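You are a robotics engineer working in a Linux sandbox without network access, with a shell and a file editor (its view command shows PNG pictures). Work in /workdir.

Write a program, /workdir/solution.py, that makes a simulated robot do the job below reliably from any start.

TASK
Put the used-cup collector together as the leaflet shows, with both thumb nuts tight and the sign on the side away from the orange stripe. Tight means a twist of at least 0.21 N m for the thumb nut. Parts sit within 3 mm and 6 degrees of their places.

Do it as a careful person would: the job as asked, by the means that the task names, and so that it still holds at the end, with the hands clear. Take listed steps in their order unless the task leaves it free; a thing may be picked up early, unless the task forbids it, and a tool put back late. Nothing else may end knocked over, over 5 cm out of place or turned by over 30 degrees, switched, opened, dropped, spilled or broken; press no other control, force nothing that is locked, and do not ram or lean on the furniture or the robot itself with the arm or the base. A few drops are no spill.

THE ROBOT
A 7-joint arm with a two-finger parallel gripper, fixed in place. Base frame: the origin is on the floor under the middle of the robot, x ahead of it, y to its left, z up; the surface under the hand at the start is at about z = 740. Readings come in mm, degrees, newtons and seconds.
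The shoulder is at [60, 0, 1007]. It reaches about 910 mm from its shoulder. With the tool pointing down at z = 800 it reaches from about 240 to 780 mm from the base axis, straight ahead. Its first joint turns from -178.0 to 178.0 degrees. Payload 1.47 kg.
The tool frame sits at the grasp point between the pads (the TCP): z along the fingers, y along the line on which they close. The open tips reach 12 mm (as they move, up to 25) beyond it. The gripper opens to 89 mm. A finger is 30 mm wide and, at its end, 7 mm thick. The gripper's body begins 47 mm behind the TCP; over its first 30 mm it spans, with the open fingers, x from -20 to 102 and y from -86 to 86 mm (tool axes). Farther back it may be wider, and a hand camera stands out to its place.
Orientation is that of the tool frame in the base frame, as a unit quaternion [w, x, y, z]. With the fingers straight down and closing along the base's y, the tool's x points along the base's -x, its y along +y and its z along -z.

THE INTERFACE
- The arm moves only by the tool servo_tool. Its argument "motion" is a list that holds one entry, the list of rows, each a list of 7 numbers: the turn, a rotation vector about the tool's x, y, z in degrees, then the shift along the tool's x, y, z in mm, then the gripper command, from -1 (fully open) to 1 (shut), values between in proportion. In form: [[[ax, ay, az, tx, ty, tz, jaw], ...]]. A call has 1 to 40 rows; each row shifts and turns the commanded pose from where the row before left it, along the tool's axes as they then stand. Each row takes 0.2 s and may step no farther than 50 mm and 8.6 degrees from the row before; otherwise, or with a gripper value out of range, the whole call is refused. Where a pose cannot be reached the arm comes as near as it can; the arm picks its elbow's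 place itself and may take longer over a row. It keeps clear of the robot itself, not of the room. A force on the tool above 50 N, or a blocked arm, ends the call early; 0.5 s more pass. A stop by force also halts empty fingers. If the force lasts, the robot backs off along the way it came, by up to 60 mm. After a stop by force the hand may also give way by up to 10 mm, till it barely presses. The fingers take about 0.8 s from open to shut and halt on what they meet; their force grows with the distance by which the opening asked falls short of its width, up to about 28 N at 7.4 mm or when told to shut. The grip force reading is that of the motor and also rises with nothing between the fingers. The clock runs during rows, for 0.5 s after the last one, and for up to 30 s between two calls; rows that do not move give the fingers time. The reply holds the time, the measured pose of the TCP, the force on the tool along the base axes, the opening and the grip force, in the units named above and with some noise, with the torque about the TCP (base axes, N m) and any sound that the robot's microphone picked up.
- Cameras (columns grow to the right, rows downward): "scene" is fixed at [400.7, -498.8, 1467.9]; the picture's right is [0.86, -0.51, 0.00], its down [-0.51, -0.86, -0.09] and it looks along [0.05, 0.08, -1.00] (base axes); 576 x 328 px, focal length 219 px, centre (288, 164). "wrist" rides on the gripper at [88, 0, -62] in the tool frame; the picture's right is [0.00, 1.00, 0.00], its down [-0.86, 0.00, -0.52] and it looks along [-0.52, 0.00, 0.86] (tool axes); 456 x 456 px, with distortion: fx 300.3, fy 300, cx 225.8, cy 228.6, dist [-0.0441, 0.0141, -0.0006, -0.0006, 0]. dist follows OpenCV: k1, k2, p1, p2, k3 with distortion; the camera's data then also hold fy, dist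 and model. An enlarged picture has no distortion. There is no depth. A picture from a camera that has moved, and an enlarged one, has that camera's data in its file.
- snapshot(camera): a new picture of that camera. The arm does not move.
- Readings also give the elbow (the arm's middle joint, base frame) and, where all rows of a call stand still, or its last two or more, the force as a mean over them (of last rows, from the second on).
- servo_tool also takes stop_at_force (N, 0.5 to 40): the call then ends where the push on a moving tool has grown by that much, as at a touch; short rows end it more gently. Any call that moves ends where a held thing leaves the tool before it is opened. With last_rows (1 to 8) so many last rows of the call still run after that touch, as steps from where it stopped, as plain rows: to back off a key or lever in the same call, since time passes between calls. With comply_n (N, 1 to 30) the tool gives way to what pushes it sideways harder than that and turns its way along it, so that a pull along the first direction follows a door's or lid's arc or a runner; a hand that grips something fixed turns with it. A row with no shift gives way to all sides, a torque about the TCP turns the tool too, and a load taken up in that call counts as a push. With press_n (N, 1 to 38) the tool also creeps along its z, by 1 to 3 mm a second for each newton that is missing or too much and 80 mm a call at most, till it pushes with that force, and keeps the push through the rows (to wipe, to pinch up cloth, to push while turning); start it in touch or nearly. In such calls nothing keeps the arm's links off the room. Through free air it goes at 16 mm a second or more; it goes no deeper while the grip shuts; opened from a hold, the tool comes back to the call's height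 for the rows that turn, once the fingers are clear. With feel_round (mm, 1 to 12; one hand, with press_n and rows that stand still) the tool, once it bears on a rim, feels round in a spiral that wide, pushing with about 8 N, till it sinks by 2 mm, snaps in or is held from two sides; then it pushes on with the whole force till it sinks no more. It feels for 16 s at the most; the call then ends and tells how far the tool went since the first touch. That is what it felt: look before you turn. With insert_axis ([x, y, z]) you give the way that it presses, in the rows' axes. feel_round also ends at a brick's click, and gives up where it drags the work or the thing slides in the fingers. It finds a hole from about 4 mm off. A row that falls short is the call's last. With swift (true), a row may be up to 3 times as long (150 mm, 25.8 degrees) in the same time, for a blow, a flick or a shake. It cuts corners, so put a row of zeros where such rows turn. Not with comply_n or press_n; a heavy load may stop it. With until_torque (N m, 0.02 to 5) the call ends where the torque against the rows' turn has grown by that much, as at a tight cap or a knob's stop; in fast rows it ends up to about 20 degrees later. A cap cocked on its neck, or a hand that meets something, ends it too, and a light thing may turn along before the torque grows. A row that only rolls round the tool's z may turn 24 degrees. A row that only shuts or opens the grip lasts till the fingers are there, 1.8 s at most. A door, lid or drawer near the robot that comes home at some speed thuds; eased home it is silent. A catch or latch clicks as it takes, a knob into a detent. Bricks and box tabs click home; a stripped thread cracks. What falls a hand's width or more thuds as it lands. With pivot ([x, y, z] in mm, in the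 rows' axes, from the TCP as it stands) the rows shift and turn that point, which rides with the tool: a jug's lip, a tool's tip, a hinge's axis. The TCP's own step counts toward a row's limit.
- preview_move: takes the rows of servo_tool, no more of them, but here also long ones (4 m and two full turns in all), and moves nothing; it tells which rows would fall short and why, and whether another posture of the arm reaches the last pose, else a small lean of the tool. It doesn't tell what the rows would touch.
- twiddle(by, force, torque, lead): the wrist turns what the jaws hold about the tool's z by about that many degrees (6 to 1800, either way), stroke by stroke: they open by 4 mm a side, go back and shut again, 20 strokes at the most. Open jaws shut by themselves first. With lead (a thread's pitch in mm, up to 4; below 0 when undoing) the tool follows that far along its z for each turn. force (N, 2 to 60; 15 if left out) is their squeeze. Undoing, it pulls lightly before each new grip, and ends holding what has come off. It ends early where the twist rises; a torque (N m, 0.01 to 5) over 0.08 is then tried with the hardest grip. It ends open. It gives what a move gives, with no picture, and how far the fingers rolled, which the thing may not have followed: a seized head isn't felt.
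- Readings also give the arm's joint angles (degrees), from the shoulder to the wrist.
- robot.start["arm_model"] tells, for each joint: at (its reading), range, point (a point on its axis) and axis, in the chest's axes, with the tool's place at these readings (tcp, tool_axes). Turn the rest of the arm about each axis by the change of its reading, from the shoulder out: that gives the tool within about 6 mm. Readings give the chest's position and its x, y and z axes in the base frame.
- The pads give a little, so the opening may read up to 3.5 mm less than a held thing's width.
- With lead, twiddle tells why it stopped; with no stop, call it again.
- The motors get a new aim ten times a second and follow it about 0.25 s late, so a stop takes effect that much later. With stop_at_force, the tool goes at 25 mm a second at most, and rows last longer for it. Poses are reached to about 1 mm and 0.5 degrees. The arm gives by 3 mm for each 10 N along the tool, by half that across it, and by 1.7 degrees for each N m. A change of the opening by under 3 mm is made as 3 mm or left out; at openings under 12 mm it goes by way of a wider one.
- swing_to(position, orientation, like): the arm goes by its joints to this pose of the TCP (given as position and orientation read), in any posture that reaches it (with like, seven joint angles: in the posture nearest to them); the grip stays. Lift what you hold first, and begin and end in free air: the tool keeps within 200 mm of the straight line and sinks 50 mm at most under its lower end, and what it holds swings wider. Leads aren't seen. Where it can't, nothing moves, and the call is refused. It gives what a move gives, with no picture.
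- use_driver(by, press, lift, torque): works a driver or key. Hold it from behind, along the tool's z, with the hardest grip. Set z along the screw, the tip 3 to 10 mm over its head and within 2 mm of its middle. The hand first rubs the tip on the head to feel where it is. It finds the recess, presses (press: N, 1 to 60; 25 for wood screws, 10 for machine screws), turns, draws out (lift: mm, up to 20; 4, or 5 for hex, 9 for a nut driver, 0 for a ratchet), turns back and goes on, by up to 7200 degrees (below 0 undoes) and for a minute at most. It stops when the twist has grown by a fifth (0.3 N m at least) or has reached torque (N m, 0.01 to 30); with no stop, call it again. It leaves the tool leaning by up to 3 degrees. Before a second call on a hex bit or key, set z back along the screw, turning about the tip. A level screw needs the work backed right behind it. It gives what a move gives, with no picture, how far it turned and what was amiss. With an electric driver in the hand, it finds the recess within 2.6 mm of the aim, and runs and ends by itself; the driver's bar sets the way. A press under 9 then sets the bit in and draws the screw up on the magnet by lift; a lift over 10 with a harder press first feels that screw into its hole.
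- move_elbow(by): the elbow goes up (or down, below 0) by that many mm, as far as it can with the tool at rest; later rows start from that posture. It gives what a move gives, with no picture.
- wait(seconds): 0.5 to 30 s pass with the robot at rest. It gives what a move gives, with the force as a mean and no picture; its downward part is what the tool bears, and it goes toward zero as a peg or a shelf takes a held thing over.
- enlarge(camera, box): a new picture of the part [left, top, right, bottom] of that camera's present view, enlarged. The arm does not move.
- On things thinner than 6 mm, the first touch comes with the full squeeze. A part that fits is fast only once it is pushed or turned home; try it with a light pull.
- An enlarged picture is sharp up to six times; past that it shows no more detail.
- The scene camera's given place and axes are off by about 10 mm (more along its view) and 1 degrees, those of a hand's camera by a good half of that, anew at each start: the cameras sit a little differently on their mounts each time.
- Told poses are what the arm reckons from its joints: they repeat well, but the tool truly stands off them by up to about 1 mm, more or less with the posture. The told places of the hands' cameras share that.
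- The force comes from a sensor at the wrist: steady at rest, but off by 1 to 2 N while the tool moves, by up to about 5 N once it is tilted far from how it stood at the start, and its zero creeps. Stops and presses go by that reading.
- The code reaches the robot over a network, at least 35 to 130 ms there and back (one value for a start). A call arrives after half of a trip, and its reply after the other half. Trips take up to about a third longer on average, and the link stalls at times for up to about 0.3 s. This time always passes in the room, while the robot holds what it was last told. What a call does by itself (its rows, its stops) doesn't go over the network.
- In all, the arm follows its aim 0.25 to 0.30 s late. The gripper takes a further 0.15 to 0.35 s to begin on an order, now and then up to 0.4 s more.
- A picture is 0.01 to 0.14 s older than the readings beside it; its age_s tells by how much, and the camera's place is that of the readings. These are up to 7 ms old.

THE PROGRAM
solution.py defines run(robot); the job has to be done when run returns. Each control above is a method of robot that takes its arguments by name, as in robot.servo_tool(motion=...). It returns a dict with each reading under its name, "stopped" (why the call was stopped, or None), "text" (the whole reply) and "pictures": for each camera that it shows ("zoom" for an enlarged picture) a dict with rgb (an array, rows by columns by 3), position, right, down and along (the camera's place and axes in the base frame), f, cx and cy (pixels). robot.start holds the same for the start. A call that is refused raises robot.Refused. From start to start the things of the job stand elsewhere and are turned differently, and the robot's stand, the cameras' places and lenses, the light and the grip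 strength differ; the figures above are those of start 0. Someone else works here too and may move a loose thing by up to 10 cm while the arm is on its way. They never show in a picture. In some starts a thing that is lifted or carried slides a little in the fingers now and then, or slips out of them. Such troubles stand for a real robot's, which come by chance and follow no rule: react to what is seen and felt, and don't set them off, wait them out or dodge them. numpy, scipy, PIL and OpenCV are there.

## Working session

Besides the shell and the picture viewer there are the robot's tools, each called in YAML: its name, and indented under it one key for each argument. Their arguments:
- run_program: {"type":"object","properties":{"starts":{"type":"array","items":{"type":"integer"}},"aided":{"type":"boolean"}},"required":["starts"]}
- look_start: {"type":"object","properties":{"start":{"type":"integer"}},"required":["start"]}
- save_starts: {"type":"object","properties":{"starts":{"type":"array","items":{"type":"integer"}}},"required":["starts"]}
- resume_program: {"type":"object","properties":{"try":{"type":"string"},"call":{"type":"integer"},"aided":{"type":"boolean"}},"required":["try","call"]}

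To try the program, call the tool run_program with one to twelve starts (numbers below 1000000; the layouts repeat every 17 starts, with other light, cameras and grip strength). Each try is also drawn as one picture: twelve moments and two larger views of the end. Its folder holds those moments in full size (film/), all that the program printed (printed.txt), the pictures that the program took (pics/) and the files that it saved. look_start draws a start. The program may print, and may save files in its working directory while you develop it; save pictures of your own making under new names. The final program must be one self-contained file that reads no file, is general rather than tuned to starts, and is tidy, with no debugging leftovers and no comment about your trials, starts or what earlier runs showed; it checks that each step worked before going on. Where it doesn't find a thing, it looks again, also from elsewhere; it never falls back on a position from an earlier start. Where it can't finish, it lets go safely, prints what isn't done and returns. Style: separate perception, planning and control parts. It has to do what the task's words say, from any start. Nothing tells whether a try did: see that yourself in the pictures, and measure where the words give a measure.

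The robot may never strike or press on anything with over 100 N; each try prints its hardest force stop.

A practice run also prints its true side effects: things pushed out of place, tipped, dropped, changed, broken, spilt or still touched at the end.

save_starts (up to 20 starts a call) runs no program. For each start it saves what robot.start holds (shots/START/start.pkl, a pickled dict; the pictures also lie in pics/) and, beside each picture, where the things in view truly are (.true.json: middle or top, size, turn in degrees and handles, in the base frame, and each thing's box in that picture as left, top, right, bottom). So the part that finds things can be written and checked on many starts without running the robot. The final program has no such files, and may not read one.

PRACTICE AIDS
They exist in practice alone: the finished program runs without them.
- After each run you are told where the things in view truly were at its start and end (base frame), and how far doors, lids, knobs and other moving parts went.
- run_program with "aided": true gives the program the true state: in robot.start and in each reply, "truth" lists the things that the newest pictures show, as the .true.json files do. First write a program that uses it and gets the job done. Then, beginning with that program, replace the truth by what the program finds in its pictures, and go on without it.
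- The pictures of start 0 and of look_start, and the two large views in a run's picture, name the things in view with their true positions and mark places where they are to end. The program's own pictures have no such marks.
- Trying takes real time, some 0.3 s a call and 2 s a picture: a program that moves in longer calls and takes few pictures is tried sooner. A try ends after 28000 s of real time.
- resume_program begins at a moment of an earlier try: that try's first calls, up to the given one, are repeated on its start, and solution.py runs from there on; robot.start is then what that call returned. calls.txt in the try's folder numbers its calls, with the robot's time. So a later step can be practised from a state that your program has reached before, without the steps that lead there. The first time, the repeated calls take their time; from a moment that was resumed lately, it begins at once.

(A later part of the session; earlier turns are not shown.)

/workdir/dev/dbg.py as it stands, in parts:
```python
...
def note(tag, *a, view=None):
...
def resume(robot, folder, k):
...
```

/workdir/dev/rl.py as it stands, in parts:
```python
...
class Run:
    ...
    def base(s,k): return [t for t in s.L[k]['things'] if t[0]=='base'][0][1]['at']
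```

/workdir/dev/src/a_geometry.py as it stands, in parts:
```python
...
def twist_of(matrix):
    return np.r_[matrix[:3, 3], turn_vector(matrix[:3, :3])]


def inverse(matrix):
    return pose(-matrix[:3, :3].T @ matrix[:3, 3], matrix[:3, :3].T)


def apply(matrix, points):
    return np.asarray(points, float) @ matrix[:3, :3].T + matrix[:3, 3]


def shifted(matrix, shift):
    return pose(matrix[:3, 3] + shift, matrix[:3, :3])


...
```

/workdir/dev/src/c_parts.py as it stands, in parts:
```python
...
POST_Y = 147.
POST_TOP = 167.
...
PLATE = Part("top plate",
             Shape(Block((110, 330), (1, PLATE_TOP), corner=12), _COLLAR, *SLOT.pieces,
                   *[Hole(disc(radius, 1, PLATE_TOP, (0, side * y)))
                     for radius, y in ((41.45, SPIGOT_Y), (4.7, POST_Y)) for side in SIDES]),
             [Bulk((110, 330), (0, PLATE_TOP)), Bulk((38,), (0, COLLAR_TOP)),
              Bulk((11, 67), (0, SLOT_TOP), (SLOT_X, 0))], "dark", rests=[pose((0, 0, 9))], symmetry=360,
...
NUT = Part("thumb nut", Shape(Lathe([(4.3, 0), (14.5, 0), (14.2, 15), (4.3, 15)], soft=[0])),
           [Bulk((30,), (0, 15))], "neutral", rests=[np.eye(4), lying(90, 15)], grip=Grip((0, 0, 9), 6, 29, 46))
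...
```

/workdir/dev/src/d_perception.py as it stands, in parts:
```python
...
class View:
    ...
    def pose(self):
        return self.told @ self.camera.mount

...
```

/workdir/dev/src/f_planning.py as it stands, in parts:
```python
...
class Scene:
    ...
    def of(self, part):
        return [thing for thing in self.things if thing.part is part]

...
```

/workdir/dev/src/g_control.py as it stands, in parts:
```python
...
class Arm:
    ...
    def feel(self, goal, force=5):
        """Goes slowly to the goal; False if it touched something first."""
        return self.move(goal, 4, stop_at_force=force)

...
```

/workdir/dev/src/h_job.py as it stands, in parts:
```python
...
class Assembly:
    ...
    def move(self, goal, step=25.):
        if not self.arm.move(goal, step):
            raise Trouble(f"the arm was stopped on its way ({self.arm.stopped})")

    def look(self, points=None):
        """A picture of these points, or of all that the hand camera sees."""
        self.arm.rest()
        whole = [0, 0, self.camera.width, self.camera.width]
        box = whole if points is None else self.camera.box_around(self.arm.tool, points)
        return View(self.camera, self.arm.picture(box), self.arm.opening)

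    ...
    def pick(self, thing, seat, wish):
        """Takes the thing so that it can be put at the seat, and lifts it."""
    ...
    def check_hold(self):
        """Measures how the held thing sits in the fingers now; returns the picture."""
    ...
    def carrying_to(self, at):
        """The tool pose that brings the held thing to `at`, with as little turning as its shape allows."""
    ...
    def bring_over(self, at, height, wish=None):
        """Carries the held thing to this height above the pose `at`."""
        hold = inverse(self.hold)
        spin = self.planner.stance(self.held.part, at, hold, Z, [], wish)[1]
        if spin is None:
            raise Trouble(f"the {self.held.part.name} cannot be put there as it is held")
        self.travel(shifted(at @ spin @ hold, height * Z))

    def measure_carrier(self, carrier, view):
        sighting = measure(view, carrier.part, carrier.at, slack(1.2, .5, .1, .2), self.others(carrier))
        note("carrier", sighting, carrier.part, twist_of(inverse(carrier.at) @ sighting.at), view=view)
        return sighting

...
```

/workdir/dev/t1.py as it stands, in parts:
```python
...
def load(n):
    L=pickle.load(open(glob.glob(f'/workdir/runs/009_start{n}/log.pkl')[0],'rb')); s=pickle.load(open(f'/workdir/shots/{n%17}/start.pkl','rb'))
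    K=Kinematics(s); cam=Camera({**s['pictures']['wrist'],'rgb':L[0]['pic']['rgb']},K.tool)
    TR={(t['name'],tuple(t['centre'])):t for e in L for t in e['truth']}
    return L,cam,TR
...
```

```bash
cd /workdir/dev; cat src/h_job.py; cat dbg.py; cat last.sh build.sh x.py rl.py mont.py env.py
```

```text
# ============================================================================
# The job
# ============================================================================

class Assembly:
    """Builds the collector step by step."""
    TRIES = 5

    def __init__(self, robot):
        self.start, self.arm, self.kinematics = robot.start, Arm(robot), Kinematics(robot.start)
        self.camera = Camera(robot.start["pictures"]["wrist"], self.kinematics.tool)
        self.scene = self.planner = self.base = self.plate = None
        self.held = self.hold = None  # the thing in the fingers, and its pose in the tool frame

    # ---- moving and looking ----

    def riding(self):
        """Points on everything that moves with the tool."""
        points = hand_points(self.arm.opening)
        return np.vstack([points, apply(self.hold, self.held.part.skin)]) if self.held else points

    def travel(self, goal):
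        route = self.planner.route(self.arm.aim, self.arm.joints, goal, self.riding())
        if route is None:
            raise Trouble("there is no free way for the arm")
        if not np.allclose(route[0], self.arm.aim):
            self.move(route[0])
        for joints in route[1]:
            self.arm.swing(self.kinematics.forward(joints)[0], joints)
        self.move(goal)

    def move(self, goal, step=25.):
        if not self.arm.move(goal, step):
            raise Trouble(f"the arm was stopped on its way ({self.arm.stopped})")

    def look(self, points=None):
        """A picture of these points, or of all that the hand camera sees."""
        self.arm.rest()
        whole = [0, 0, self.camera.width, self.camera.width]
        box = whole if points is None else self.camera.box_around(self.arm.tool, points)
        return View(self.camera, self.arm.picture(box), self.arm.opening)

    def others(self, thing):
        """All things but this one, with the held thing where it is now."""
        if self.held:
            self.held.at = self.arm.tool @ self.hold
        return [other for other in self.scene.things + [self.held] if other and other is not thing]

    def look_from(self, target, distance, facing, lean, points=None):
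        """Goes where the camera sees the target from that side (of the site), and takes a picture."""
        tool = self.planner.viewpoint(target, distance, heading(self.scene.site[:3, 0]) + facing, lean, self.riding())
        if tool is None:
            raise Trouble("there is no free place to look from")
        self.travel(tool)
        return self.look(points)

    # ---- finding things ----

    def find_base(self):
        """Sweeps the table with the camera till the base is seen; sets up the scene around it."""
        foot = self.kinematics.shoulder * [1, 1, 0]
        self.move(shifted(self.arm.aim, max(TABLE + 370 - self.arm.aim[2, 3], 0) * Z))
        first = heading(self.arm.tool[:3, 3] - foot)
        for radius, aside in itertools.product((430, 520), (0, -25, 25, -50, 50, -80, 80)):
            bearing = first + aside
            tool = hand(foot + turn(Z, bearing) @ [radius, 0, TABLE + 370], bearing + 180, 31)
            self.arm.swing(tool, self.kinematics.solve(tool))
            view = self.look()
            places = grid(pose([*view.pose[:2, 3], TABLE]), (-340, 340), (-340, 340), 8)
            for guess in candidates([view], BASE, ways_to_lie(BASE, np.eye(4)), places, 8, 1, 2):
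                sighting = measure(view, BASE, guess, slack(8, 4, .7, 3))
                if sighting.edges > .6 and sighting.in_view > .4:
                    site = self.levelled(sighting.at)
                    if site[:3, 0] @ (site[:3, 3] - foot) < 0:
                        site = site @ HALF_TURN
                    self.scene = Scene(site, self.kinematics.shoulder, self.start["pictures"]["scene"]["position"])
                    self.planner = Planner(self.kinematics, self.scene, self.camera)
                    self.base = Thing(BASE, site)
                    self.scene.things.append(self.base)
                    return view
        raise Trouble("the base is nowhere to be seen")

    @staticmethod
    def levelled(at):
        return pose([*at[:2, 3], TABLE], turn(Z, heading(at[:3, 0])))

    def survey(self, views):
        """Looks over the table, sets the camera right by the base, and finds all parts."""
        site = self.scene.site
        self.scene.unseen = [(Bulk((560, 900), (0, 140), (10, 0)), site)]
        for x, y, distance, facing, lean in ((-20, 290, 420, 180, 31), (-20, 30, 380, 270, 0), (-20, 0, 380, 180, 31),
                                             (-20, -280, 400, 180, 31), (-30, -260, 420, 270, 5),
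                                             (0, -30, 380, 90, 0), (-40, 260, 420, 90, 5)):
            views.append(self.look_from(apply(site, (x, y, 20)), distance, facing, lean))
        for spread in slack(9, 5, .7, 2), slack(3, 3, .7, 1):
            sightings = [(view, measure(view, BASE, self.base.at, spread)) for view in views]
            good = [(view, sighting.at) for view, sighting in sightings if sighting.edges > .5 and sighting.in_view > .7]
            if len(good) < 3:
                raise Trouble("the base does not show well enough to set the camera by it")
            self.base.at, residual = calibrate(self.camera, good, self.levelled(self.base.at))
        note("calibration", len(good), residual, twist_of(self.camera.mount), twist_of(self.base.at))
        for part, count in ((PLATE, 1), (TUBE, 2), (BOTTLE, 1), (FUNNEL, 1), (SIGN, 1), (FUNNEL_STAND, 1),
                            (STRAINER, 1), (NUT, 2)):
            for at in find(views, part, self.scene.open_table(6), 6, self.scene.things, count):
                self.scene.things.append(Thing(part, slot_side(views, at) if part is PLATE else at))
        self.scene.unseen = []

    def find_stripe(self):
        """Turns the base's frame so that its x points away from the orange stripe."""
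        for facing in 50, -50, 25:
            front = apply(self.base.at, [(-58, y, z) for y in (-70, 70) for z in (-10, 30)])
            view = self.look_from(front.mean(0), 330, facing, -20, front)
            orange, in_view = stripe_share(view, self.base.at)
            note("stripe", orange, in_view, view=view)
            if orange > .5 and in_view > .5:
                return
        self.base.at = self.base.at @ HALF_TURN

    def look_for(self, part):
        """Searches the whole table for a loose part that is not known."""
        views = []
        for side in ((180, 31), (270, 10), (90, 10)):
            for y in -280, 0, 280:
                views.append(self.look_from(apply(self.scene.site, (-30, y, 20)), 400, *side))
            for at in find(views, part, self.scene.open_table(6), 6, self.scene.things) if len(views) > 3 else ():
                self.scene.things.append(Thing(part, slot_side(views, at) if part is PLATE else at))
                return self.scene.things[-1]
        raise Trouble(f"the {part.name} is nowhere to be seen")

    def locate(self, thing):
        """Measures a loose thing and its loose neighbours from above, and follows those that have been moved."""
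        distance = 250 + .4 * thing.part.size
        views = [self.look_from(thing.middle, distance, 180, 31)]
        gone = []
        for other in self.scene.things:
            if other.loose and np.linalg.norm(other.middle - thing.middle) < 170:
                spread = slack(4, 3, 3, 3) if other.part is PLATE else slack(4, 1.5, 2, 5)
                sighting = measure(views[0], other.part, other.at, spread, self.others(other))
                if other is thing:
                    note("locate", sighting, other.part, view=views[0])
                if sighting.merit > .5 and other is thing:
                    thing.at = sighting.at
                elif sighting.merit < .3 and sighting.in_view > .7 or other is thing:
                    gone.append(other)
        if gone:
            note("gone", [other.part.name for other in gone])
            views.append(self.look_from(thing.middle, distance + 80, 270, 10))
            views.append(self.look_from(thing.middle, distance + 80, 90, 10))
        for other in gone:
            places = self.scene.open_table(5)
            places = places[np.linalg.norm((places - other.middle)[:, :2], axis=1) < 150]
            found = find(views, other.part, places, 5, [rest for rest in self.others(other) if rest not in gone])
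            note("found again", other.part, [(inverse(self.base.at) @ at)[:3, 3] for at in found], view=views[-1])
            if found:
                other.at = found[0]
            elif other is thing:
                self.scene.things.remove(thing)
                raise Trouble(f"the {thing.part.name} is not where it was")
        if thing.part is PLATE:
            thing.at = slot_side(views, thing.at)

    # ---- picking up ----

    def pick(self, thing, seat, wish):
        """Takes the thing so that it can be put at the seat, and lifts it."""
        arm, part, grip = self.arm, thing.part, thing.part.grip
        self.locate(thing)
        hold = self.planner.grasp(thing, seat, wish)
        if hold is None:
            raise Trouble(f"there is no way to take the {part.name}")
        arm.set_fingers(grip.opening)
        standoff = max(apply(inverse(hold), part.skin)[:, 2].min() * -1 + tip_reach(grip.opening) + 10, 20)
        self.travel(self.planner.way_out(thing.at @ hold, int(min(standoff, 70)), self.riding()))
        view = self.look(thing.skin)
        sighting = measure(view, part, thing.at, slack(2.5, 1.5, 1, 1.5), self.others(thing))
        note("before grasp", sighting, part, view=view)
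        if sighting.merit < .4:
            raise Trouble(f"the {part.name} is not where it was")
        thing.at = sighting.at
        tool, clear = thing.at @ hold, arm.aim
        self.move(backed(tool, (inverse(clear) @ tool)[2, 3]))
        if not arm.feel(tool, 4):
            note("met", twist_of(inverse(tool) @ arm.tool), arm.force, arm.torque, arm.opening, arm.stopped, view=self.look())
            self.move(clear)
            raise Trouble(f"the fingers met something on the way to the {part.name}")
        arm.set_fingers(0)
        note("grip", arm.opening, arm.force)
        if not self.fingers_on(part):
            arm.set_fingers(grip.opening)
            self.move(clear)
            raise Trouble(f"the fingers missed the {part.name}")
        self.scene.things.remove(thing)
        self.held, self.hold, thing.source = thing, inverse(hold), thing.at
        self.move(shifted(tool, 15 * Z), 5)
        self.move(shifted(tool, 40 * Z), 10)
        self.check_hold()

    def fingers_on(self, part):
        return max(part.grip.width - 4.5, 1) < self.arm.opening < part.grip.width + 4

    def check_hold(self):
        """Measures how the held thing sits in the fingers now; returns the picture."""
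        part = self.held.part
        view = self.look()
        frame = view.tool @ pose((0, 0, tip_reach(self.arm.opening) - part.grip.bite))
        sighting = max((measure(view, part, view.tool @ self.hold, np.array(spread), self.others(self.held), frame)
                        for spread in ([1.5, .6, 1.5, .5, 2, .5], [4, .6, 7, .5, 7, .5])), key=lambda s: s.edges)
        note("in hand", sighting, part, twist_of(inverse(frame) @ sighting.at @ inverse(view.tool @ self.hold) @ frame),
             self.arm.opening, self.arm.force, view=view)
        if self.arm.opening < 1 or sighting.merit < .3:
            raise Trouble(f"the {part.name} is not in the fingers as it was")
        self.hold = inverse(view.tool) @ sighting.at
        return view

    # ---- putting in place ----

    def carrying_to(self, at):
        """The tool pose that brings the held thing to `at`, with as little turning as its shape allows."""
        now = self.arm.aim @ self.hold
        if self.held.part.symmetry:
            at = min((at @ spin for spin in spins(self.held.part)), key=lambda p: angle_between(p[:3, 0], now[:3, 0]))
        else:
            at = pose(at[:3, 3], turn_between(now[:3, 2], at[:3, 2]) @ now[:3, :3])
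        return at @ inverse(self.hold)

    def bring_over(self, at, height, wish=None):
        """Carries the held thing to this height above the pose `at`."""
        hold = inverse(self.hold)
        spin = self.planner.stance(self.held.part, at, hold, Z, [], wish)[1]
        if spin is None:
            raise Trouble(f"the {self.held.part.name} cannot be put there as it is held")
        self.travel(shifted(at @ spin @ hold, height * Z))

    def measure_carrier(self, carrier, view):
        sighting = measure(view, carrier.part, carrier.at, slack(1.2, .5, .1, .2), self.others(carrier))
        note("carrier", sighting, carrier.part, twist_of(inverse(carrier.at) @ sighting.at), view=view)
        return sighting

    def insert(self, carrier, seat, depth, wish):
        """Brings the held thing over its seat and lowers it in; it engages `depth` above the seat."""
        arm, part = self.arm, self.held.part
        self.bring_over(carrier.at @ seat, depth + 18, wish)
        for _ in range(3):
            view = self.check_hold()
            sighting = self.measure_carrier(carrier, view)
            target = (sighting.at if sighting.edges > .5 and sighting.in_view > .15 else carrier.at) @ seat
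            self.move(self.carrying_to(shifted(target, (depth + 4) * Z)), 5)
            note("over", twist_of(inverse(target) @ arm.tool @ self.hold))
            goal = self.carrying_to(shifted(target, -3 * Z))
            arm.feel(goal, 5)
            note("lowered", twist_of(inverse(target) @ arm.tool @ self.hold), arm.stopped, arm.force, arm.torque)
            if (arm.tool @ self.hold - target)[2, 3] > 2:
                arm.search_hole(-Z, 4, 8)
                note("searched", twist_of(inverse(target) @ arm.tool @ self.hold))
            if (arm.tool @ self.hold - target)[2, 3] < 2:
                return target
            self.move(shifted(arm.aim, (depth + 14 - (arm.tool @ self.hold - target)[2, 3]) * Z), 10)
        raise Trouble(f"the {part.name} does not go in")

    def let_go(self):
        """Opens the fingers and draws them back."""
        thing = self.held
        thing.at = self.arm.tool @ self.hold
        self.arm.set_fingers(thing.part.grip.opening)
        self.held = self.hold = None
        self.scene.things.append(thing)
        self.move(self.planner.way_out(self.arm.aim, 70, self.riding()), 10)
        return thing

    def put_back(self):
        """Sets the held thing down where it was taken from."""
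        source = self.held.source
        self.bring_over(source, 40)
        self.move(self.carrying_to(shifted(source, 25 * Z)), 10)
        self.arm.feel(self.carrying_to(shifted(source, -3 * Z)), 4)
        self.let_go()

    def recover(self):
        """Gets the hand empty and free after a trouble."""
        self.arm.rest()
        if self.held and self.arm.opening < 1:
            note("dropped", self.held.part, apply(inverse(self.base.at), self.arm.tool[:3, 3]), view=self.look())
            self.held.at = shifted(self.held.source, (self.arm.tool @ self.hold - self.held.source)[:3, 3] * [1, 1, 0])
            self.scene.things.append(self.held)
            self.held = self.hold = None
        if self.held:
            self.put_back()

    def fit(self, part, carrier, seat, depth, wish=None):
        for _ in range(self.TRIES):
            try:
                self.recover()
                loose = [thing for thing in self.scene.of(part) if thing.loose] or [self.look_for(part)]
                thing = min(loose, key=lambda t: np.linalg.norm(t.middle - (carrier.at @ seat)[:3, 3]))
                self.pick(thing, carrier.at @ seat, wish)
                target = self.insert(carrier, seat, depth, wish)
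                self.let_go()
                view = self.look(thing.skin)
                sighting = measure(view, part, target, slack(1.5, 1.5, 1.5, 1.5), self.others(thing))
                note("fitted", sighting, part, twist_of(inverse(target) @ sighting.at), view=view)
                thing.at, thing.loose = (sighting.at if part is PLATE else target), False
                return thing
            except Trouble as trouble:
                note("TROUBLE", str(trouble))
                print(trouble)
        raise Trouble(f"the {part.name} could not be fitted")


def run(robot):
    job = Assembly(robot)
    job.survey([job.find_base()])
    note("things", [(t.part.name, twist_of(inverse(job.base.at) @ t.at).round(1).tolist()) for t in job.scene.things])
    job.find_stripe()
    job.fit(BOTTLE, job.base, pose((0, 0, DECK)), 8)
    for side in SIDES:
        job.fit(TUBE, job.base, pose((0, side * SPIGOT_Y, DECK)), 12)
    note("tubes done")
    job.TRIES = 2
    job.fit(PLATE, job.base, pose((0, 0, PLATE_FOOT)), POST_TOP - PLATE_FOOT)


# ---- development only ----
import pickle, time, traceback, copy
np.set_printoptions(suppress=True, precision=2, linewidth=250)
_LOG = []
_PARTS = {p.name: p for p in list(globals().values()) if isinstance(p, Part)}
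class _Proxy:
    def __init__(s, robot, n=0):
        s.r, s.n, s.start, s.Refused, s.f = robot, n, robot.start, robot.Refused, open('calls_full.txt', 'w')
    def __getattr__(s, name):
        def call(**k):
            s.n += 1
            a = dict(k)
            if 'motion' in a: m = np.array(a.pop('motion')[0]); a['rows'] = len(m); a['sum'] = m[:, :6].sum(0).round(2).tolist(); a['jaw'] = round(m[-1, 6], 2)
            if 'position' in a: a = {q: np.round(v, 1).tolist() for q, v in a.items() if q != 'orientation'}
            try: r = getattr(s.r, name)(**k)
            except s.Refused as e: print(s.n, name, a, 'REFUSED', e, file=s.f, flush=True); raise
            print(s.n, name, a, '->', *[r.get(q) for q in ('position', 'force', 'ft_torque', 'grip_width', 'finger_force', 'stopped') if r.get(q) is not None],
                  [l for l in r['text'].split('\n') if ':' not in l[:18] or 'sound' in l[:18]] if name != 'enlarge' else '', file=s.f, flush=True)
            s.last = r
            return r
        return call
def _overlay(view, items):
    im = (255 * (np.clip(view.rgb[..., ::-1], 0, 255) / 255.) ** .6).astype(np.uint8).copy()
    im[view.free == 0] = im[view.free == 0] * .8 + np.array([0, 0, 25])
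    for k, (part, at) in enumerate(items):
        P, n = view.outline(part.shape, at, 7)
        for p in view.project(apply(at, P)):
            cv2.circle(im, tuple(np.round(p * 16).astype(int).tolist()), 12, [(0, 255, 0), (255, 0, 255)][k % 2], -1, cv2.LINE_AA, 4)
    return im
def _state(j):
    th = lambda t: (t.part.name, {k: v for k, v in t.__dict__.items() if isinstance(v, (np.ndarray, bool, int, float, type(None)))})
    return dict(call=j.arm.robot.n, things=[th(t) for t in j.scene.things] if j.scene else [], held=j.held and th(j.held), hold=j.hold,
                aim=j.arm.aim, tool=j.arm.tool, jaw=j.arm.jaw, opening=j.arm.opening, mount=j.camera.mount)
def note(tag, *a, view=None):
    out, items = [], []
    for i, x in enumerate(a):
        if isinstance(x, Sighting):
            items.append((a[i + 1], x.at))
            b = note.job.base.at if note.job.base else np.eye(4)
            l = inverse(b) @ x.at
            out.append('m%.2f e%.2f v%.2f at%s tilt%.1f' % (x.merit, x.edges, x.in_view, l[:3, 3].round(1), angle_between(l[:3, 2], Z)))
        elif isinstance(x, Part): out.insert(0, x.name)
        elif isinstance(x, float): out.append('%.2f' % x)
        else: out.append(str(x)[:40] if isinstance(x, str) and x.startswith('stopped in') else str(x))
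    k = len(_LOG)
    print(f'{k}/{note.job.arm.robot.n} {tag}:', *out, file=note.f, flush=True)
    _LOG.append(dict(tag=tag, items=[(p.name, at) for p, at in items], pic=getattr(view, 'raw', None), **_state(note.job)))
    if view is not None:
        im = _overlay(view, items); cv2.putText(im, f'{k} {tag}', (3, 14), 0, .55, (0, 255, 255), 1); cv2.imwrite('n%03d.png' % k, im)
_view_init = View.__init__
def _vi(self, camera, picture, opening):
    _view_init(self, camera, picture, opening); self.raw = picture
View.__init__ = _vi
_asm_init = Assembly.__init__
def _ai(self, robot):
    _asm_init(self, robot); note.job = self
Assembly.__init__ = _ai
def resume(robot, folder, k):
    D = pickle.load(open(f'/workdir/runs/{folder}/log.pkl', 'rb')); e = D['log'][k]
    now = robot.start; robot.start = D['start']; job = Assembly(robot); robot.n = e['call']
    if 'position' not in now: now = robot.wait(seconds=.5)
    job.arm._read(now); job.arm.aim, job.arm.jaw, job.camera.mount = e['aim'], e['jaw'], e['mount']
    job.scene = Scene(D['site'], job.kinematics.shoulder, D['start']['pictures']['scene']['position']); job.planner = Planner(job.kinematics, job.scene, job.camera)
    def th(x):
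        t = Thing(_PARTS[x[0]], None); t.__dict__.update(x[1]); return t
    job.scene.things = [th(x) for x in e['things']]; job.held, job.hold = e['held'] and th(e['held']), e['hold']
    job.base = job.scene.of(BASE)[0]
    return job
_run = run
def run(robot):
    t0 = time.time(); note.f = open('notes.txt', 'w')
    try: globals().get('experiment', _run)(_Proxy(robot))
    except Exception: traceback.print_exc(limit=-2)
    print('real %.0f s, cpu %.0f s' % (time.time() - t0, time.process_time()))
    j = note.job
    pickle.dump(dict(log=_LOG, start=dict(j.start), site=j.scene and j.scene.site), open('log.pkl', 'wb'))
#!/bin/bash
cd /workdir/runs; d=$(ls -d [0-9]* | tail -1); echo $d; cd $d; grep -vE "${3:-XXXX}" notes.txt | tail -${1:-30} | cut -c1-230; [ "${2:-0}" != 0 ] && tail -$2 calls_full.txt | sed 's/\["joints allow[^"]*"//; s/np.float64//; s/; the commanded pose now lies[^\[]*//' | grep -v enlarge | cut -c1-520
#!/bin/bash
cd /workdir/dev; cat src/*.py $@ dbg.py > ../solution.py; python -m py_compile ../solution.py && wc -l ../solution.py


def experiment(robot):
    job = resume(robot, '013_start6', 30)
    job.TRIES = 3
    job.fit(PLATE, job.base, pose((0, 0, PLATE_FOOT)), POST_TOP - PLATE_FOOT)
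from env import *
PARTS={p.name:p for p in list(globals().values()) if isinstance(p,Part)}
class Run:
    def __init__(s,name):
        s.dir=glob.glob(f'/workdir/runs/{name}*')[0]; s.D=pickle.load(open(s.dir+'/log.pkl','rb')); s.L=s.D['log']; st=s.D['start']
        s.K=Kinematics(st); s.cam=Camera(st['pictures']['wrist'],s.K.tool)
    def view(s,k):
        e=s.L[k]; s.cam.mount=e['mount']; return View(s.cam,e['pic'],e['opening'])
    def base(s,k): return [t for t in s.L[k]['things'] if t[0]=='base'][0][1]['at']
import sys,cv2,numpy as np,os
def mont(ims,nc):
    ims=list(ims)
    h=max(i.shape[0] for i in ims); w=max(i.shape[1] for i in ims)
    ims=[cv2.copyMakeBorder(i,0,h-i.shape[0],0,w-i.shape[1],0) for i in ims]
    while len(ims)%nc: ims=ims+[np.zeros_like(ims[0])]
    return np.vstack([np.hstack(ims[i:i+nc]) for i in range(0,len(ims),nc)])
if __name__=='__main__':
    out,nc,mode=sys.argv[1],int(sys.argv[2]),sys.argv[3]
    ims=[]
    for f in sys.argv[4:]:
        im=cv2.imread(f)
        if 'r' in mode: im=im[::-1,::-1].copy()
        if 'g' in mode: im=(255*(im/255.)**0.6).astype(np.uint8)
        if 'h' in mode: im=cv2.resize(im,None,fx=.5,fy=.5,interpolation=cv2.INTER_AREA)
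        if 'l' in mode: cv2.putText(im,os.path.basename(f)[:-4],(3,14),0,0.5,(0,0,255),1)
        ims.append(im)
    cv2.imwrite(out,mont(ims,nc))
import pickle,glob,time,json,sys
for f in sorted(glob.glob('/workdir/dev/src/*.py')): exec(compile(open(f).read(),f,'exec'))
from mont import mont
np.set_printoptions(suppress=True,precision=2,linewidth=200)
def overlay(view,items,sc=1):
    im=(255*(np.clip(view.rgb[...,::-1],0,255)/255.)**.7).astype(np.uint8).copy(); im[view.free==0]=im[view.free==0]//2+np.array([0,0,60],np.uint8)
    for k,(part,at) in enumerate(items):
        P,n=view.outline(part.shape,at)
        for p in view.project(apply(at,P)): cv2.circle(im,tuple(np.round(p*16).astype(int).tolist()),12,[(0,255,0),(255,0,255),(0,255,255)][k%3],-1,cv2.LINE_AA,4)
    return cv2.resize(im,None,fx=sc,fy=sc,interpolation=cv2.INTER_AREA)
```

View /workdir/start0/pics/000_scene.png

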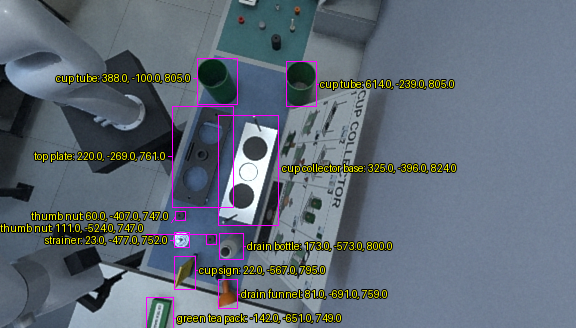

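```bash
cd /workdir; ls runs; ls runs/015_start6 | head -40; cd dev; ./last.sh 20 12; ls /workdir/shots | tr '\n' ' '
```

```text
002_start1
003_start6
004_start6
005_start6
006_start6
007_start6
008_start0
008_start2
009_start17
009_start19
009_start21
009_start22
009_start25
009_start26
009_start29
009_start33
010_start6
011_start6
012_start6
013_start6
014_start6
015_start6
calls.txt
calls_full.txt
film
film.png
log.pkl
n000.png
n001.png
n003.png
n004.png
n005.png
n009.png
notes.txt
pics
printed.txt
solution.py
015_start6
0/124 locate: top plate m0.71 e0.71 v0.97 at[-165.2   -0.6   10.8] tilt1.1
1/129 before grasp: top plate m0.75 e0.75 v0.72 at[-165.2   -0.2   10.4] tilt0.1
2/132 grip: 37.90 [ 0.  -0.4  0. ]
3/136 in hand: top plate m0.76 e0.76 v0.56 at[-163.9   -0.4   50.6] tilt0.1 [-1.4  -0.11  0.12  0.12 -0.11 -0.07] 37.90 [-0.1 -0.4 -1.9]
4/141 in hand: top plate m0.70 e0.70 v0.57 at[  1.2  -1.  181.1] tilt0.2 [-0.   -0.01  3.86 -0.12 -0.01 -0.12] 37.90 [-0.3 -0.4 -1.8]
5/141 carrier: base m0.00 e0.00 v0.00 at[0. 0. 0.] tilt0.0 [0. 0. 0. 0. 0. 0.]
6/142 over: [ 0.24 -0.04 26.58 -0.04 -0.08  0.15]
7/143 lowered: [-0.12  1.31 21.68  0.04  0.01  0.31] stopped in row 4: the force on the tool  [-1.   1.3 -2.1] [ 0.11 -0.03  0.08]
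8/144 searched: [-0.63  0.79 -0.13 -0.77  0.01 -0.82]
9/148 fitted: top plate m0.71 e0.71 v0.81 at[  0.3  -0.5 144.1] tilt0.1 [ 0.31 -0.48  0.12 -0.07 -0.01 -0.12]
137 servo_tool {'rows': 4, 'sum': [0.0, 0.0, 0.0, 5.38, 35.38, -71.55], 'jaw': (1.0)} -> [361.3, 45.6, 894.8] [0.0, -0.3, -1.5] [0.04, 0.0, 0.0] 37.9 27.3 ]
138 swing_to {'position': [560.6, 49.2, 997.2], 'like': [5.6, 5.4, 0.0, 105.5, -0.1, 69.2, 95.7]} -> [561.1, 49.3, 996.7] [-0.1, -0.5, -1.9] [0.08, -0.01, 0.0] 37.9 28.0 []
139 servo_tool {'rows': 2, 'sum': [-0.0, 0.0, -0.0, -0.07, -0.03, 40.0], 'jaw': (1.0)} -> [561.1, 49.6, 957.3] [-0.2, -0.4, -1.7] [0.05, -0.02, -0.01] 37.9 27.7 ]
140 wait {'seconds': 0.5} -> [560.8, 49.6, 957.1] [-0.3, -0.4, -1.8] [0.07, -0.03, -0.01] 37.9 27.9 []
142 servo_tool {'rows': 3, 'sum': [0.12, 0.01, 0.12, -0.03, 0.06, 10.14], 'jaw': (1.0)} -> [560.7, 49.2, 946.6] [-0.1, 0.1, -1.5] [0.0, -0.03, 0.0] 37.9 28.2 ]
143 servo_tool {'stop_at_force': 5, 'rows': 8, 'sum': [-0.0, 0.0, -0.0, -0.06, 0.05, 30.0], 'jaw': (1.0)} -> [560.4, 50.5, 941.7] [-1.0, 1.3, -2.1] [0.11, -0.03, 0.08] 37.9 27.4 stopped in row 4: the force on the tool changed by as much as was asked
144 servo_tool {'press_n': 8, 'feel_round': 4, 'insert_axis': [-0.002082384987922014, 0.0015176739340290902, 0.999996680165114], 'rows': 2, 'sum': [0.0, 0.0, 0.0, 0.0, 0.0, 0.0], 'jaw': (1.0)} -> [559.9, 50.5, 919.9] [0.0, -0.1, -0.2] [0.02, -0.11, 0.0] 37.9 27.8 stopped in row 2: it sank and bears again, or is held from two sides; the commanded pose is now the measured one , 'the tool went since the first touch: [-0.5, -0.1, -13.9]']
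145 servo_tool {'rows': 2, 'sum': [0.0, 0.0, 0.0, 0.0, 0.0, 0.0], 'jaw': (-0.03)} -> [559.9, 50.5, 919.9] [-0.3, -0.1, 0.2] [0.02, -0.04, 0.0] 45.6 0.1 ]
146 servo_tool {'rows': 7, 'sum': [0.0, 0.0, 0.0, 0.0, -0.0, -70.0], 'jaw': (-0.03)} -> [559.8, 51.5, 989.9] [-0.1, -0.1, 0.0] [0.03, -0.02, -0.01] 45.6 0.1 ]
147 wait {'seconds': 0.5} -> [559.7, 51.4, 989.5] [-0.1, -0.3, -0.1] [0.05, -0.02, 0.0] 45.6 0.0 []
0 1 10 11 12 13 14 15 16 2 3 4 5 6 7 8 9 
```

```bash
cd /workdir/dev; cat > x.py <<'EOF'


def experiment(robot):
    job = resume(robot, '015_start6', 9)
    plate = job.scene.of(PLATE)[0]; plate.loose = False; plate.at = job.base.at @ pose((0.3, -0.5, 144))
    arm = job.arm
    seat = job.base.at @ pose((0, -POST_Y, POST_TOP - 2))
    thing = min(job.scene.of(NUT), key=lambda t: np.linalg.norm(t.middle - seat[:3, 3]))
    job.pick(thing, seat, None)
    job.bring_over(seat, 22)
    view = job.check_hold()
    job.measure_carrier(job.base, view)
    s = job.measure_carrier(plate, view)
    v = job.look(apply(seat, [(-25, -25, -25), (25, 25, 40), (-25, 25, -25), (25, -25, 40)]))
    s = job.measure_carrier(job.base, v)
    s = job.measure_carrier(plate, v)
    job.move(job.carrying_to(shifted(seat, 7 * Z)), 5)
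    note("over", twist_of(inverse(seat) @ arm.tool @ job.hold))
    arm.feel(job.carrying_to(shifted(seat, -8 * Z)), 3)
    note("lowered", twist_of(inverse(seat) @ arm.tool @ job.hold), arm.stopped, arm.force, arm.torque, view=job.look())
    job.check_hold()
    print(arm.text)
EOF
./build.sh x.py
```

```text
1430 ../solution.py
```

resume_program:
  try: "015_start6"
  call: 148

```text
start 6: the program ran to its end; ended at 268 s after 30 calls; force stops 0; side effects: cc nut1 is still touched; picture: runs/016_start6/film.png
truly, at the start (base frame, mm): drain bottle middle [547.0, -172.0, 800.0], turned -82.0 degrees; top plate middle [395.0, 50.0, 761.0], turned -90.0 degrees; cup tube middle [362.0, 405.0, 805.0], turned -133.0 degrees; cup tube middle [541.0, 305.0, 805.0], turned 51.0 degrees; drain funnel middle [734.0, -206.0, 775.0], turned -57.0 degrees; strainer middle [399.0, -200.0, 752.0], turned -53.0 degrees; cup sign middle [466.0, -285.0, 795.0], turned -90.0 degrees; thumb nut middle [394.0, -307.0, 747.0], turned -36.0 degrees; thumb nut middle [473.0, -169.0, 747.0], turned -149.0 degrees; cup collector base middle [560.0, 50.0, 824.0], turned -90.0 degrees; cup collector leaflet middle [744.0, 50.0, 973.0], turned -90.0 degrees
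truly, at the end (base frame, mm): drain bottle middle [560.0, 49.0, 814.0], turned -67.0 degrees; top plate middle [560.0, 50.0, 895.0], turned -90.0 degrees; cup tube middle [560.0, 133.0, 819.0], turned -31.0 degrees; cup tube middle [560.0, -32.0, 819.0], turned 21.0 degrees; drain funnel middle [734.0, -206.0, 775.0], turned -57.0 degrees; strainer middle [399.0, -200.0, 752.0], turned -53.0 degrees; cup sign middle [466.0, -285.0, 795.0], turned -90.0 degrees; thumb nut middle [394.0, -307.0, 747.0], turned -36.0 degrees; thumb nut middle [568.0, -96.0, 915.0], turned 1.0 degrees; cup collector leaflet middle [744.0, 50.0, 973.0], turned -90.0 degrees; cup collector base middle [560.0, 50.0, 824.0], turned -90.0 degrees; green tea pack middle [410.0, -460.0, 749.0], turned -86.0 degrees
time_s: 267.9
position: [565.1, -96.1, 934.7]
orientation: [-0.004, 0.991, 0.132, 0.025]
force: [-0.1, -0.2, -0.2]
mean force: [-0.08, -0.24, -0.02]
ft_torque: [0.05, -0.02, 0.01]
grip_width: 28.8
finger_force: 28.2
joint angles: [-18.0, 8.3, 7.0, 113.0, 0.4, 56.1, -26.5]
elbow: [150.9, -23.0, 1289.0]
chest position: [-0.2, -0.2, 1007.0]
chest axes: [[1.0, 0.0, 0.0], [0.0, 1.0, 0.0], [0.0, 0.0, 1.0]]
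real 40 s, cpu 5 s
```

```bash
cd /workdir/dev; ./last.sh 20 14; cd ../runs/016_start6; python ../../dev/mont.py /workdir/dev/m1.png 3 x n*.png; ls
```

```text
016_start6
0/152 locate: thumb nut m0.74 e0.74 v1.00 at[ -87.9 -218.8    0.4] tilt0.5
1/158 before grasp: thumb nut m0.45 e0.45 v1.00 at[ -85.9 -218.3   -0.8] tilt0.1
2/161 grip: 28.80 [-0.1 -0.4 -0.1]
3/165 in hand: thumb nut m0.52 e0.52 v0.58 at[ -85.9 -219.3   39.6] tilt0.3 [ 0.06 -0.16  0.21 -0.03  0.29  0.  ] 28.80 [-0.3 -0.4 -0.1]
4/170 in hand: thumb nut m0.66 e0.66 v0.62 at[  -2.7 -148.4  183.3] tilt3.1 [-4.96 -0.29  3.91  0.   -3.34 -0.  ] 28.80 [-0.4 -0.1 -0.4]
5/170 carrier: base m0.14 e0.61 v0.10 at[-0.2 -0.  -0. ] tilt0.0 [-0.23 -0.03 -0.03  0.    0.    0.01]
6/170 carrier: top plate m0.74 e0.74 v0.75 at[  0.3  -0.7 144.1] tilt0.0 [ 0.02 -0.17  0.1  -0.   -0.    0.12]
7/172 carrier: base m0.25 e0.87 v0.17 at[-0.1  0.   0. ] tilt0.0 [-0.12  0.    0.03  0.   -0.   -0.01]
8/172 carrier: top plate m0.42 e0.84 v0.61 at[  0.3  -0.6 144.2] tilt0.0 [ 0.01 -0.11  0.17 -0.01  0.01  0.15]
9/173 over: [  0.43  -0.79   7.9    0.16   0.02 150.14]
10/176 lowered: [  0.45  -0.2   -2.29   0.31   0.08 150.14] stopped in row 4: the force on the tool  [-0.1 -0.2  0.6] [0.05 0.02 0.  ]
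11/178 in hand: thumb nut m0.52 e0.52 v0.61 at[   2.9 -147.2  163.1] tilt0.1 [ 0.43 -0.04 -0.36  0.01 -0.07  0.  ] 28.80 [-0.1 -0.2 -0.2]
166 servo_tool {'rows': 5, 'sum': [0.0, 0.0, 0.0, -0.03, -0.0, -120.0], 'jaw': (1.0)} -> [475.2, -167.5, 927.1] [-0.1, -0.2, -0.2] [0.03, -0.01, 0.02] 28.8 27.7 ]
167 swing_to {'position': [560.8, -96.6, 994.9], 'like': [-10.9, 6.9, 0.0, 103.9, -0.1, 69.3, -25.9]} -> [561.1, -96.8, 995.4] [-0.2, -0.2, -0.5] [0.04, -0.02, 0.0] 28.8 28.0 []
168 servo_tool {'rows': 2, 'sum': [0.0, -0.0, -0.0, 0.15, 0.01, 40.0], 'jaw': (1.0)} -> [561.4, -96.9, 955.4] [-0.2, -0.3, -0.2] [0.05, -0.02, 0.01] 28.8 27.5 ]
169 wait {'seconds': 0.5} -> [561.2, -96.8, 955.3] [-0.4, -0.1, -0.4] [0.03, -0.05, 0.01] 28.8 27.5 []
171 wait {'seconds': 0.5} -> [561.2, -96.9, 955.3] [-0.1, -0.2, -0.6] [0.04, -0.02, 0.0] 28.8 28.2 []
173 servo_tool {'rows': 3, 'sum': [-0.0, 3.34, -0.0, 3.47, 0.29, 10.91], 'jaw': (1.0)} -> [564.9, -96.7, 944.9] [-0.1, 0.0, 0.1] [0.02, -0.01, 0.0] 28.8 27.4 ]
174 servo_tool {'stop_at_force': 3, 'rows': 4, 'sum': [0.0, 0.0, 0.0, -0.82, 0.0, 14.98], 'jaw': (1.0)} -> [565.0, -96.1, 934.7] [-0.1, -0.2, 0.6] [0.05, 0.02, 0.0] 28.8 28.0 stopped in row 4: the force on the tool changed by as much as was asked
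175 wait {'seconds': 0.5} -> [565.0, -96.1, 934.7] [-0.1, -0.2, 0.1] [0.06, 0.0, 0.01] 28.8 27.6 []
177 wait {'seconds': 0.5} -> [565.1, -96.1, 934.7] [-0.1, -0.2, -0.2] [0.05, -0.02, 0.01] 28.8 28.2 []
calls.txt
calls_full.txt
film
film.png
log.pkl
n000.png
n001.png
n003.png
n004.png
n005.png
n006.png
n007.png
n008.png
n010.png
n011.png
notes.txt
pics
printed.txt
solution.py
```

View /workdir/dev/m1.png

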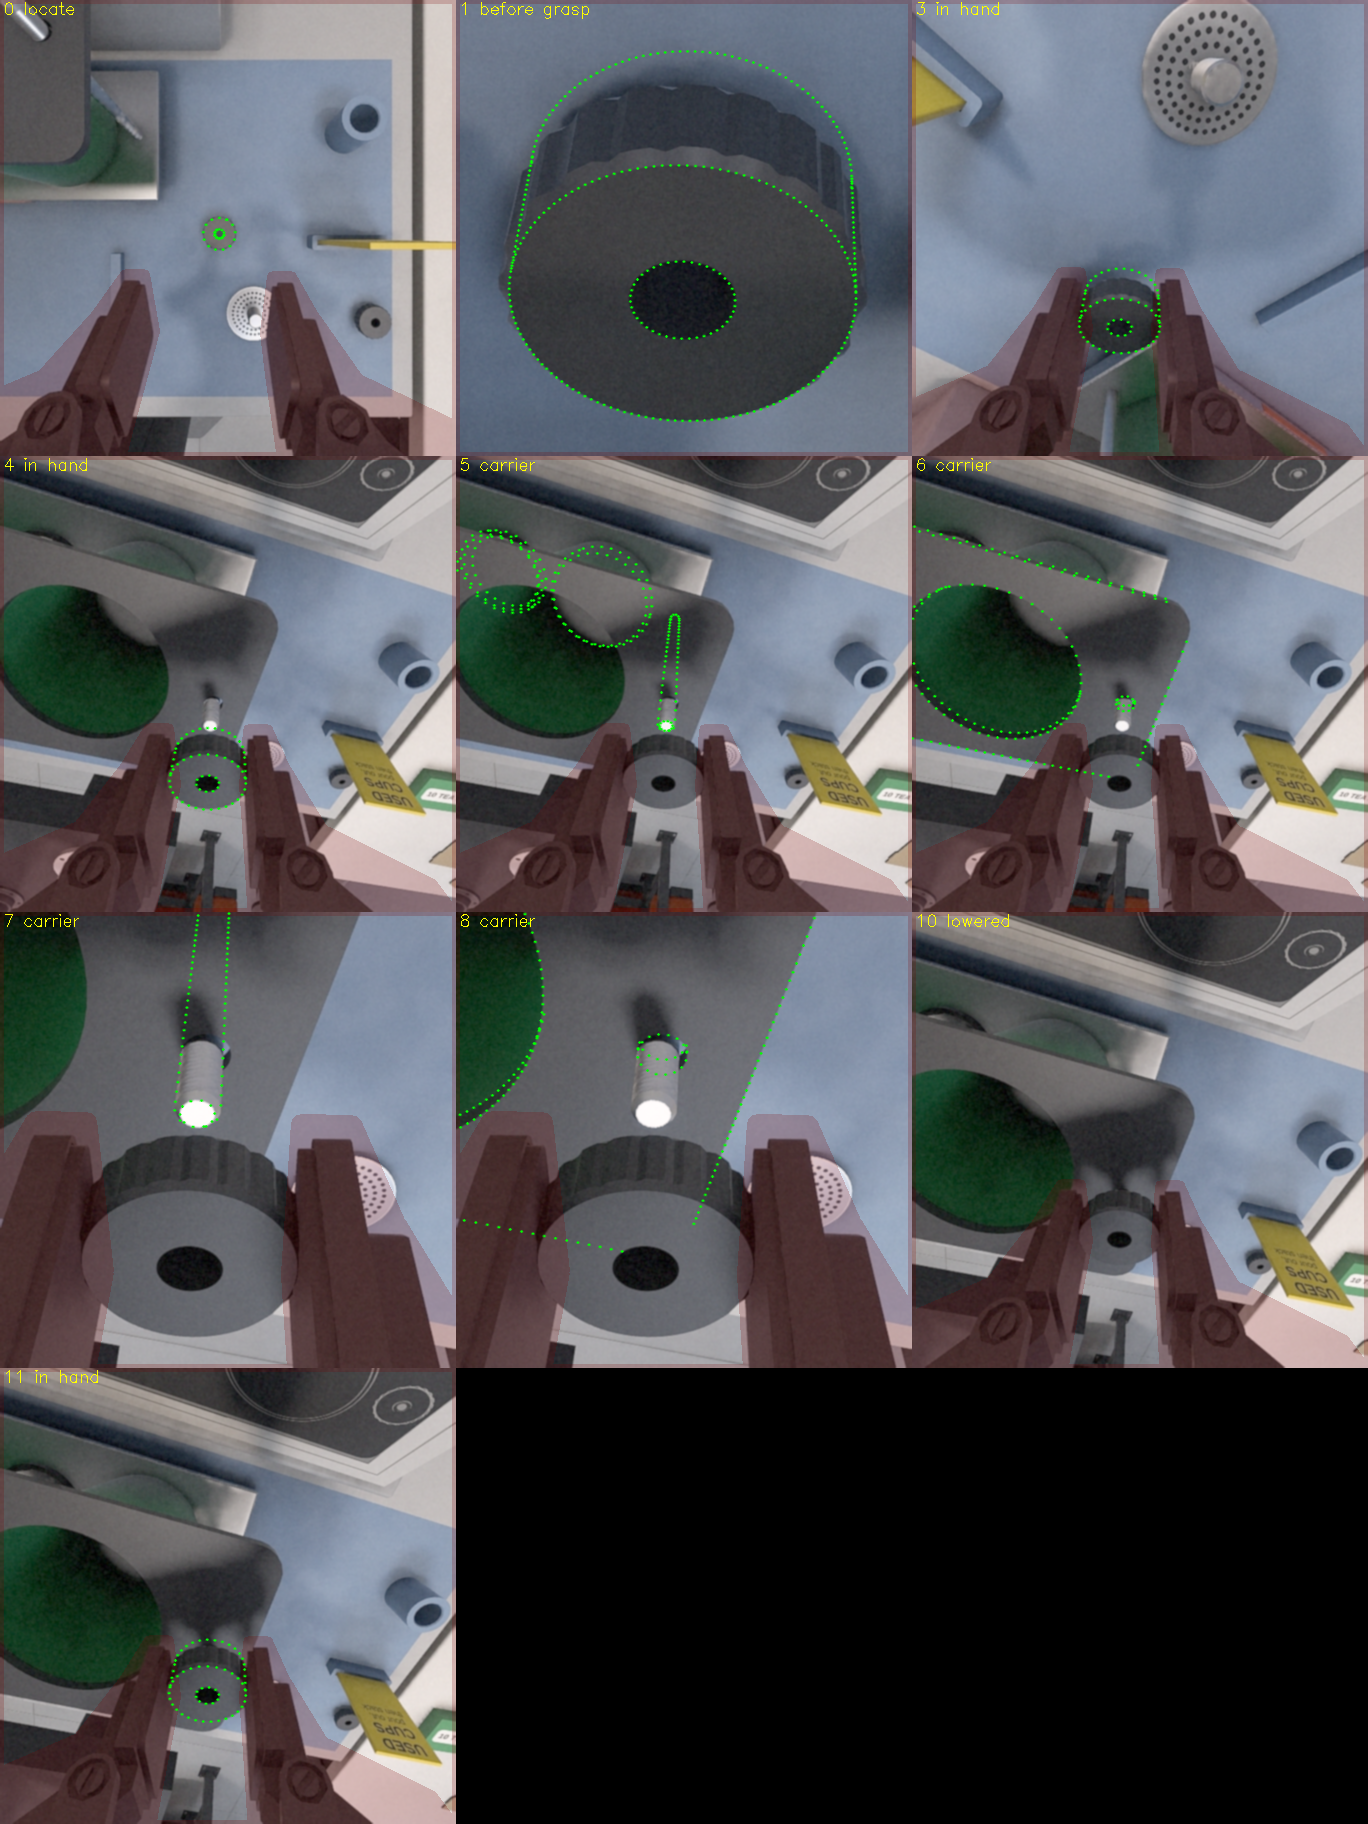

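```bash
cd /workdir/dev; cat > t10.py <<'EOF'
from rl import *
R=Run('016_start6')
for k in (1,3,4,10,11):
    e=R.L[k]; v=R.view(k); b=R.base(k)
    print(k, twist_of(inverse(e['tool'])@v.tool), twist_of(b), e['hold'] is not None and twist_of(e['hold']), [twist_of(inverse(b)@at) for _,at in e['items']], twist_of(inverse(b)@e['tool'])[:3])
print(twist_of(R.cam.on_tool), twist_of(R.cam.mount))
EOF
python t10.py; python - <<'EOF'
import json,glob
for f in sorted(glob.glob('/workdir/shots/6/pics/*true.json'))[:1]:
    for t in json.load(open(f)) if isinstance(json.load(open(f)),list) else json.load(open(f)).values(): print(t)
EOF
```

```text
1 [ 0.46 -0.55 -0.29  0.15 -0.02 -0.04] [560.92  50.6  739.85   0.01  -0.08   0.04] False [array([ -85.89, -218.3 ,   -0.76,    0.  ,    0.07,   -0.04])] [ -88.51 -219.53   48.61]
3 [ 0.6  -0.84 -0.22 -0.02  0.03  0.08] [560.92  50.6  739.85   0.01  -0.08   0.04] [   0.      0.     27.82   68.88 -166.3    -0.  ] [array([ -85.87, -219.32,   39.59,   -0.15,    0.24,    0.01])] [ -86.08 -218.13   67.41]
4 [ 2.09  0.64  0.25  0.01  0.15 -0.05] [560.92  50.6  739.85   0.01  -0.08   0.04] [   0.11   -0.16   28.03   68.77 -166.04   -0.13] [array([  -2.68, -148.41,  183.29,    3.64,    2.08,  150.03])] [   0.49 -147.37  215.47]
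10 [ 1.8   0.7   0.1   0.02  0.2  -0.02] [560.92  50.6  739.85   0.01  -0.08   0.04] [ -5.39  -0.45  31.93 -67.81 163.7   -1.85] [] [   4.26 -146.68  194.87]
11 [ 1.8   0.7   0.11  0.02  0.2  -0.02] [560.92  50.6  739.85   0.01  -0.08   0.04] [ -5.39  -0.45  31.93 -67.81 163.7   -1.85] [array([   2.95, -147.22,  163.07,    0.17,   -0.05,  150.15])] [   4.36 -146.68  194.87]
[ 85.09  -0.03 -62.1  -24.48 -24.47  87.62] [ 5.67 -1.2   5.81  0.2  -0.02 -0.81]
0.0
[{'name': 'drain bottle', 'centre': [547.0, -172.0, 800.0], 'size': [54.0, 54.0, 120.0], 'yaw': -82.0, 'tilt': 0, 'foot_top_z': [740.0, 860.0], 'box': [389, 173, 424, 214]}, {'name': 'top plate', 'centre': [395.0, 50.0, 761.0], 'size': [330.0, 110.0, 22.0], 'yaw': -90.0, 'tilt': 0, 'foot_top_z': [750.0, 772.0], 'box': [306, 114, 358, 190]}, {'name': 'cup tube', 'centre': [362.0, 405.0, 805.0], 'size': [92.0, 92.0, 130.0], 'yaw': -133.0, 'tilt': 0, 'foot_top_z': [740.0, 870.0], 'box': [294, 55, 319, 97]}, {'name': 'cup tube', 'centre': [541.0, 305.0, 805.0], 'size': [92.0, 92.0, 130.0], 'yaw': 51.0, 'tilt': 0, 'foot_top_z': [740.0, 870.0], 'box': [341, 65, 371, 109]}, {'name': 'drain funnel', 'centre': [734.0, -206.0, 775.0], 'size': [58.0, 58.0, 70.0], 'yaw': -57.0, 'tilt': 0, 'foot_top_z': [740.0, 810.0], 'box': [469, 188, 504, 215]}, {'name': 'strainer', 'centre': [399.0, -200.0, 752.0], 'size': [49.0, 49.0, 25.0], 'yaw': -53.0, 'tilt': 0, 'foot_top_z': [740.0, 765.0], 'box': [337, 210, 357, 227]}, {'name': 'cup sign', 'centre': [466.0, -285.0, 795.0], 'size': [60.0, 4.0, 110.0], 'yaw': -90.0, 'tilt': 1, 'foot_top_z': [740.0, 850.0], 'box': [380, 215, 407, 259]}, {'name': 'thumb nut', 'centre': [394.0, -307.0, 747.0], 'size': [30.0, 30.0, 15.0], 'yaw': -36.0, 'tilt': 0, 'foot_top_z': [740.0, 755.0], 'box': [350, 252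, 364, 267]}, {'name': 'thumb nut', 'centre': [473.0, -169.0, 747.0], 'size': [30.0, 30.0, 15.0], 'yaw': -149.0, 'tilt': 0, 'foot_top_z': [740.0, 755.0], 'box': [366, 199, 379, 210]}, {'name': 'cup collector base', 'centre': [560.0, 50.0, 824.0], 'size': [330.0, 116.0, 167.0], 'yaw': -90.0, 'tilt': 0, 'foot_top_z': [740.0, 907.0], 'box': [349, 88, 418, 188]}, {'name': 'cup collector leaflet', 'centre': [744.0, 50.0, 973.0], 'size': [420.0, 193.0, 265.0], 'yaw': -90.0, 'tilt': 0, 'foot_top_z': [840.0, 1105.0], 'box': [393, 0, 576, 177]}]
```

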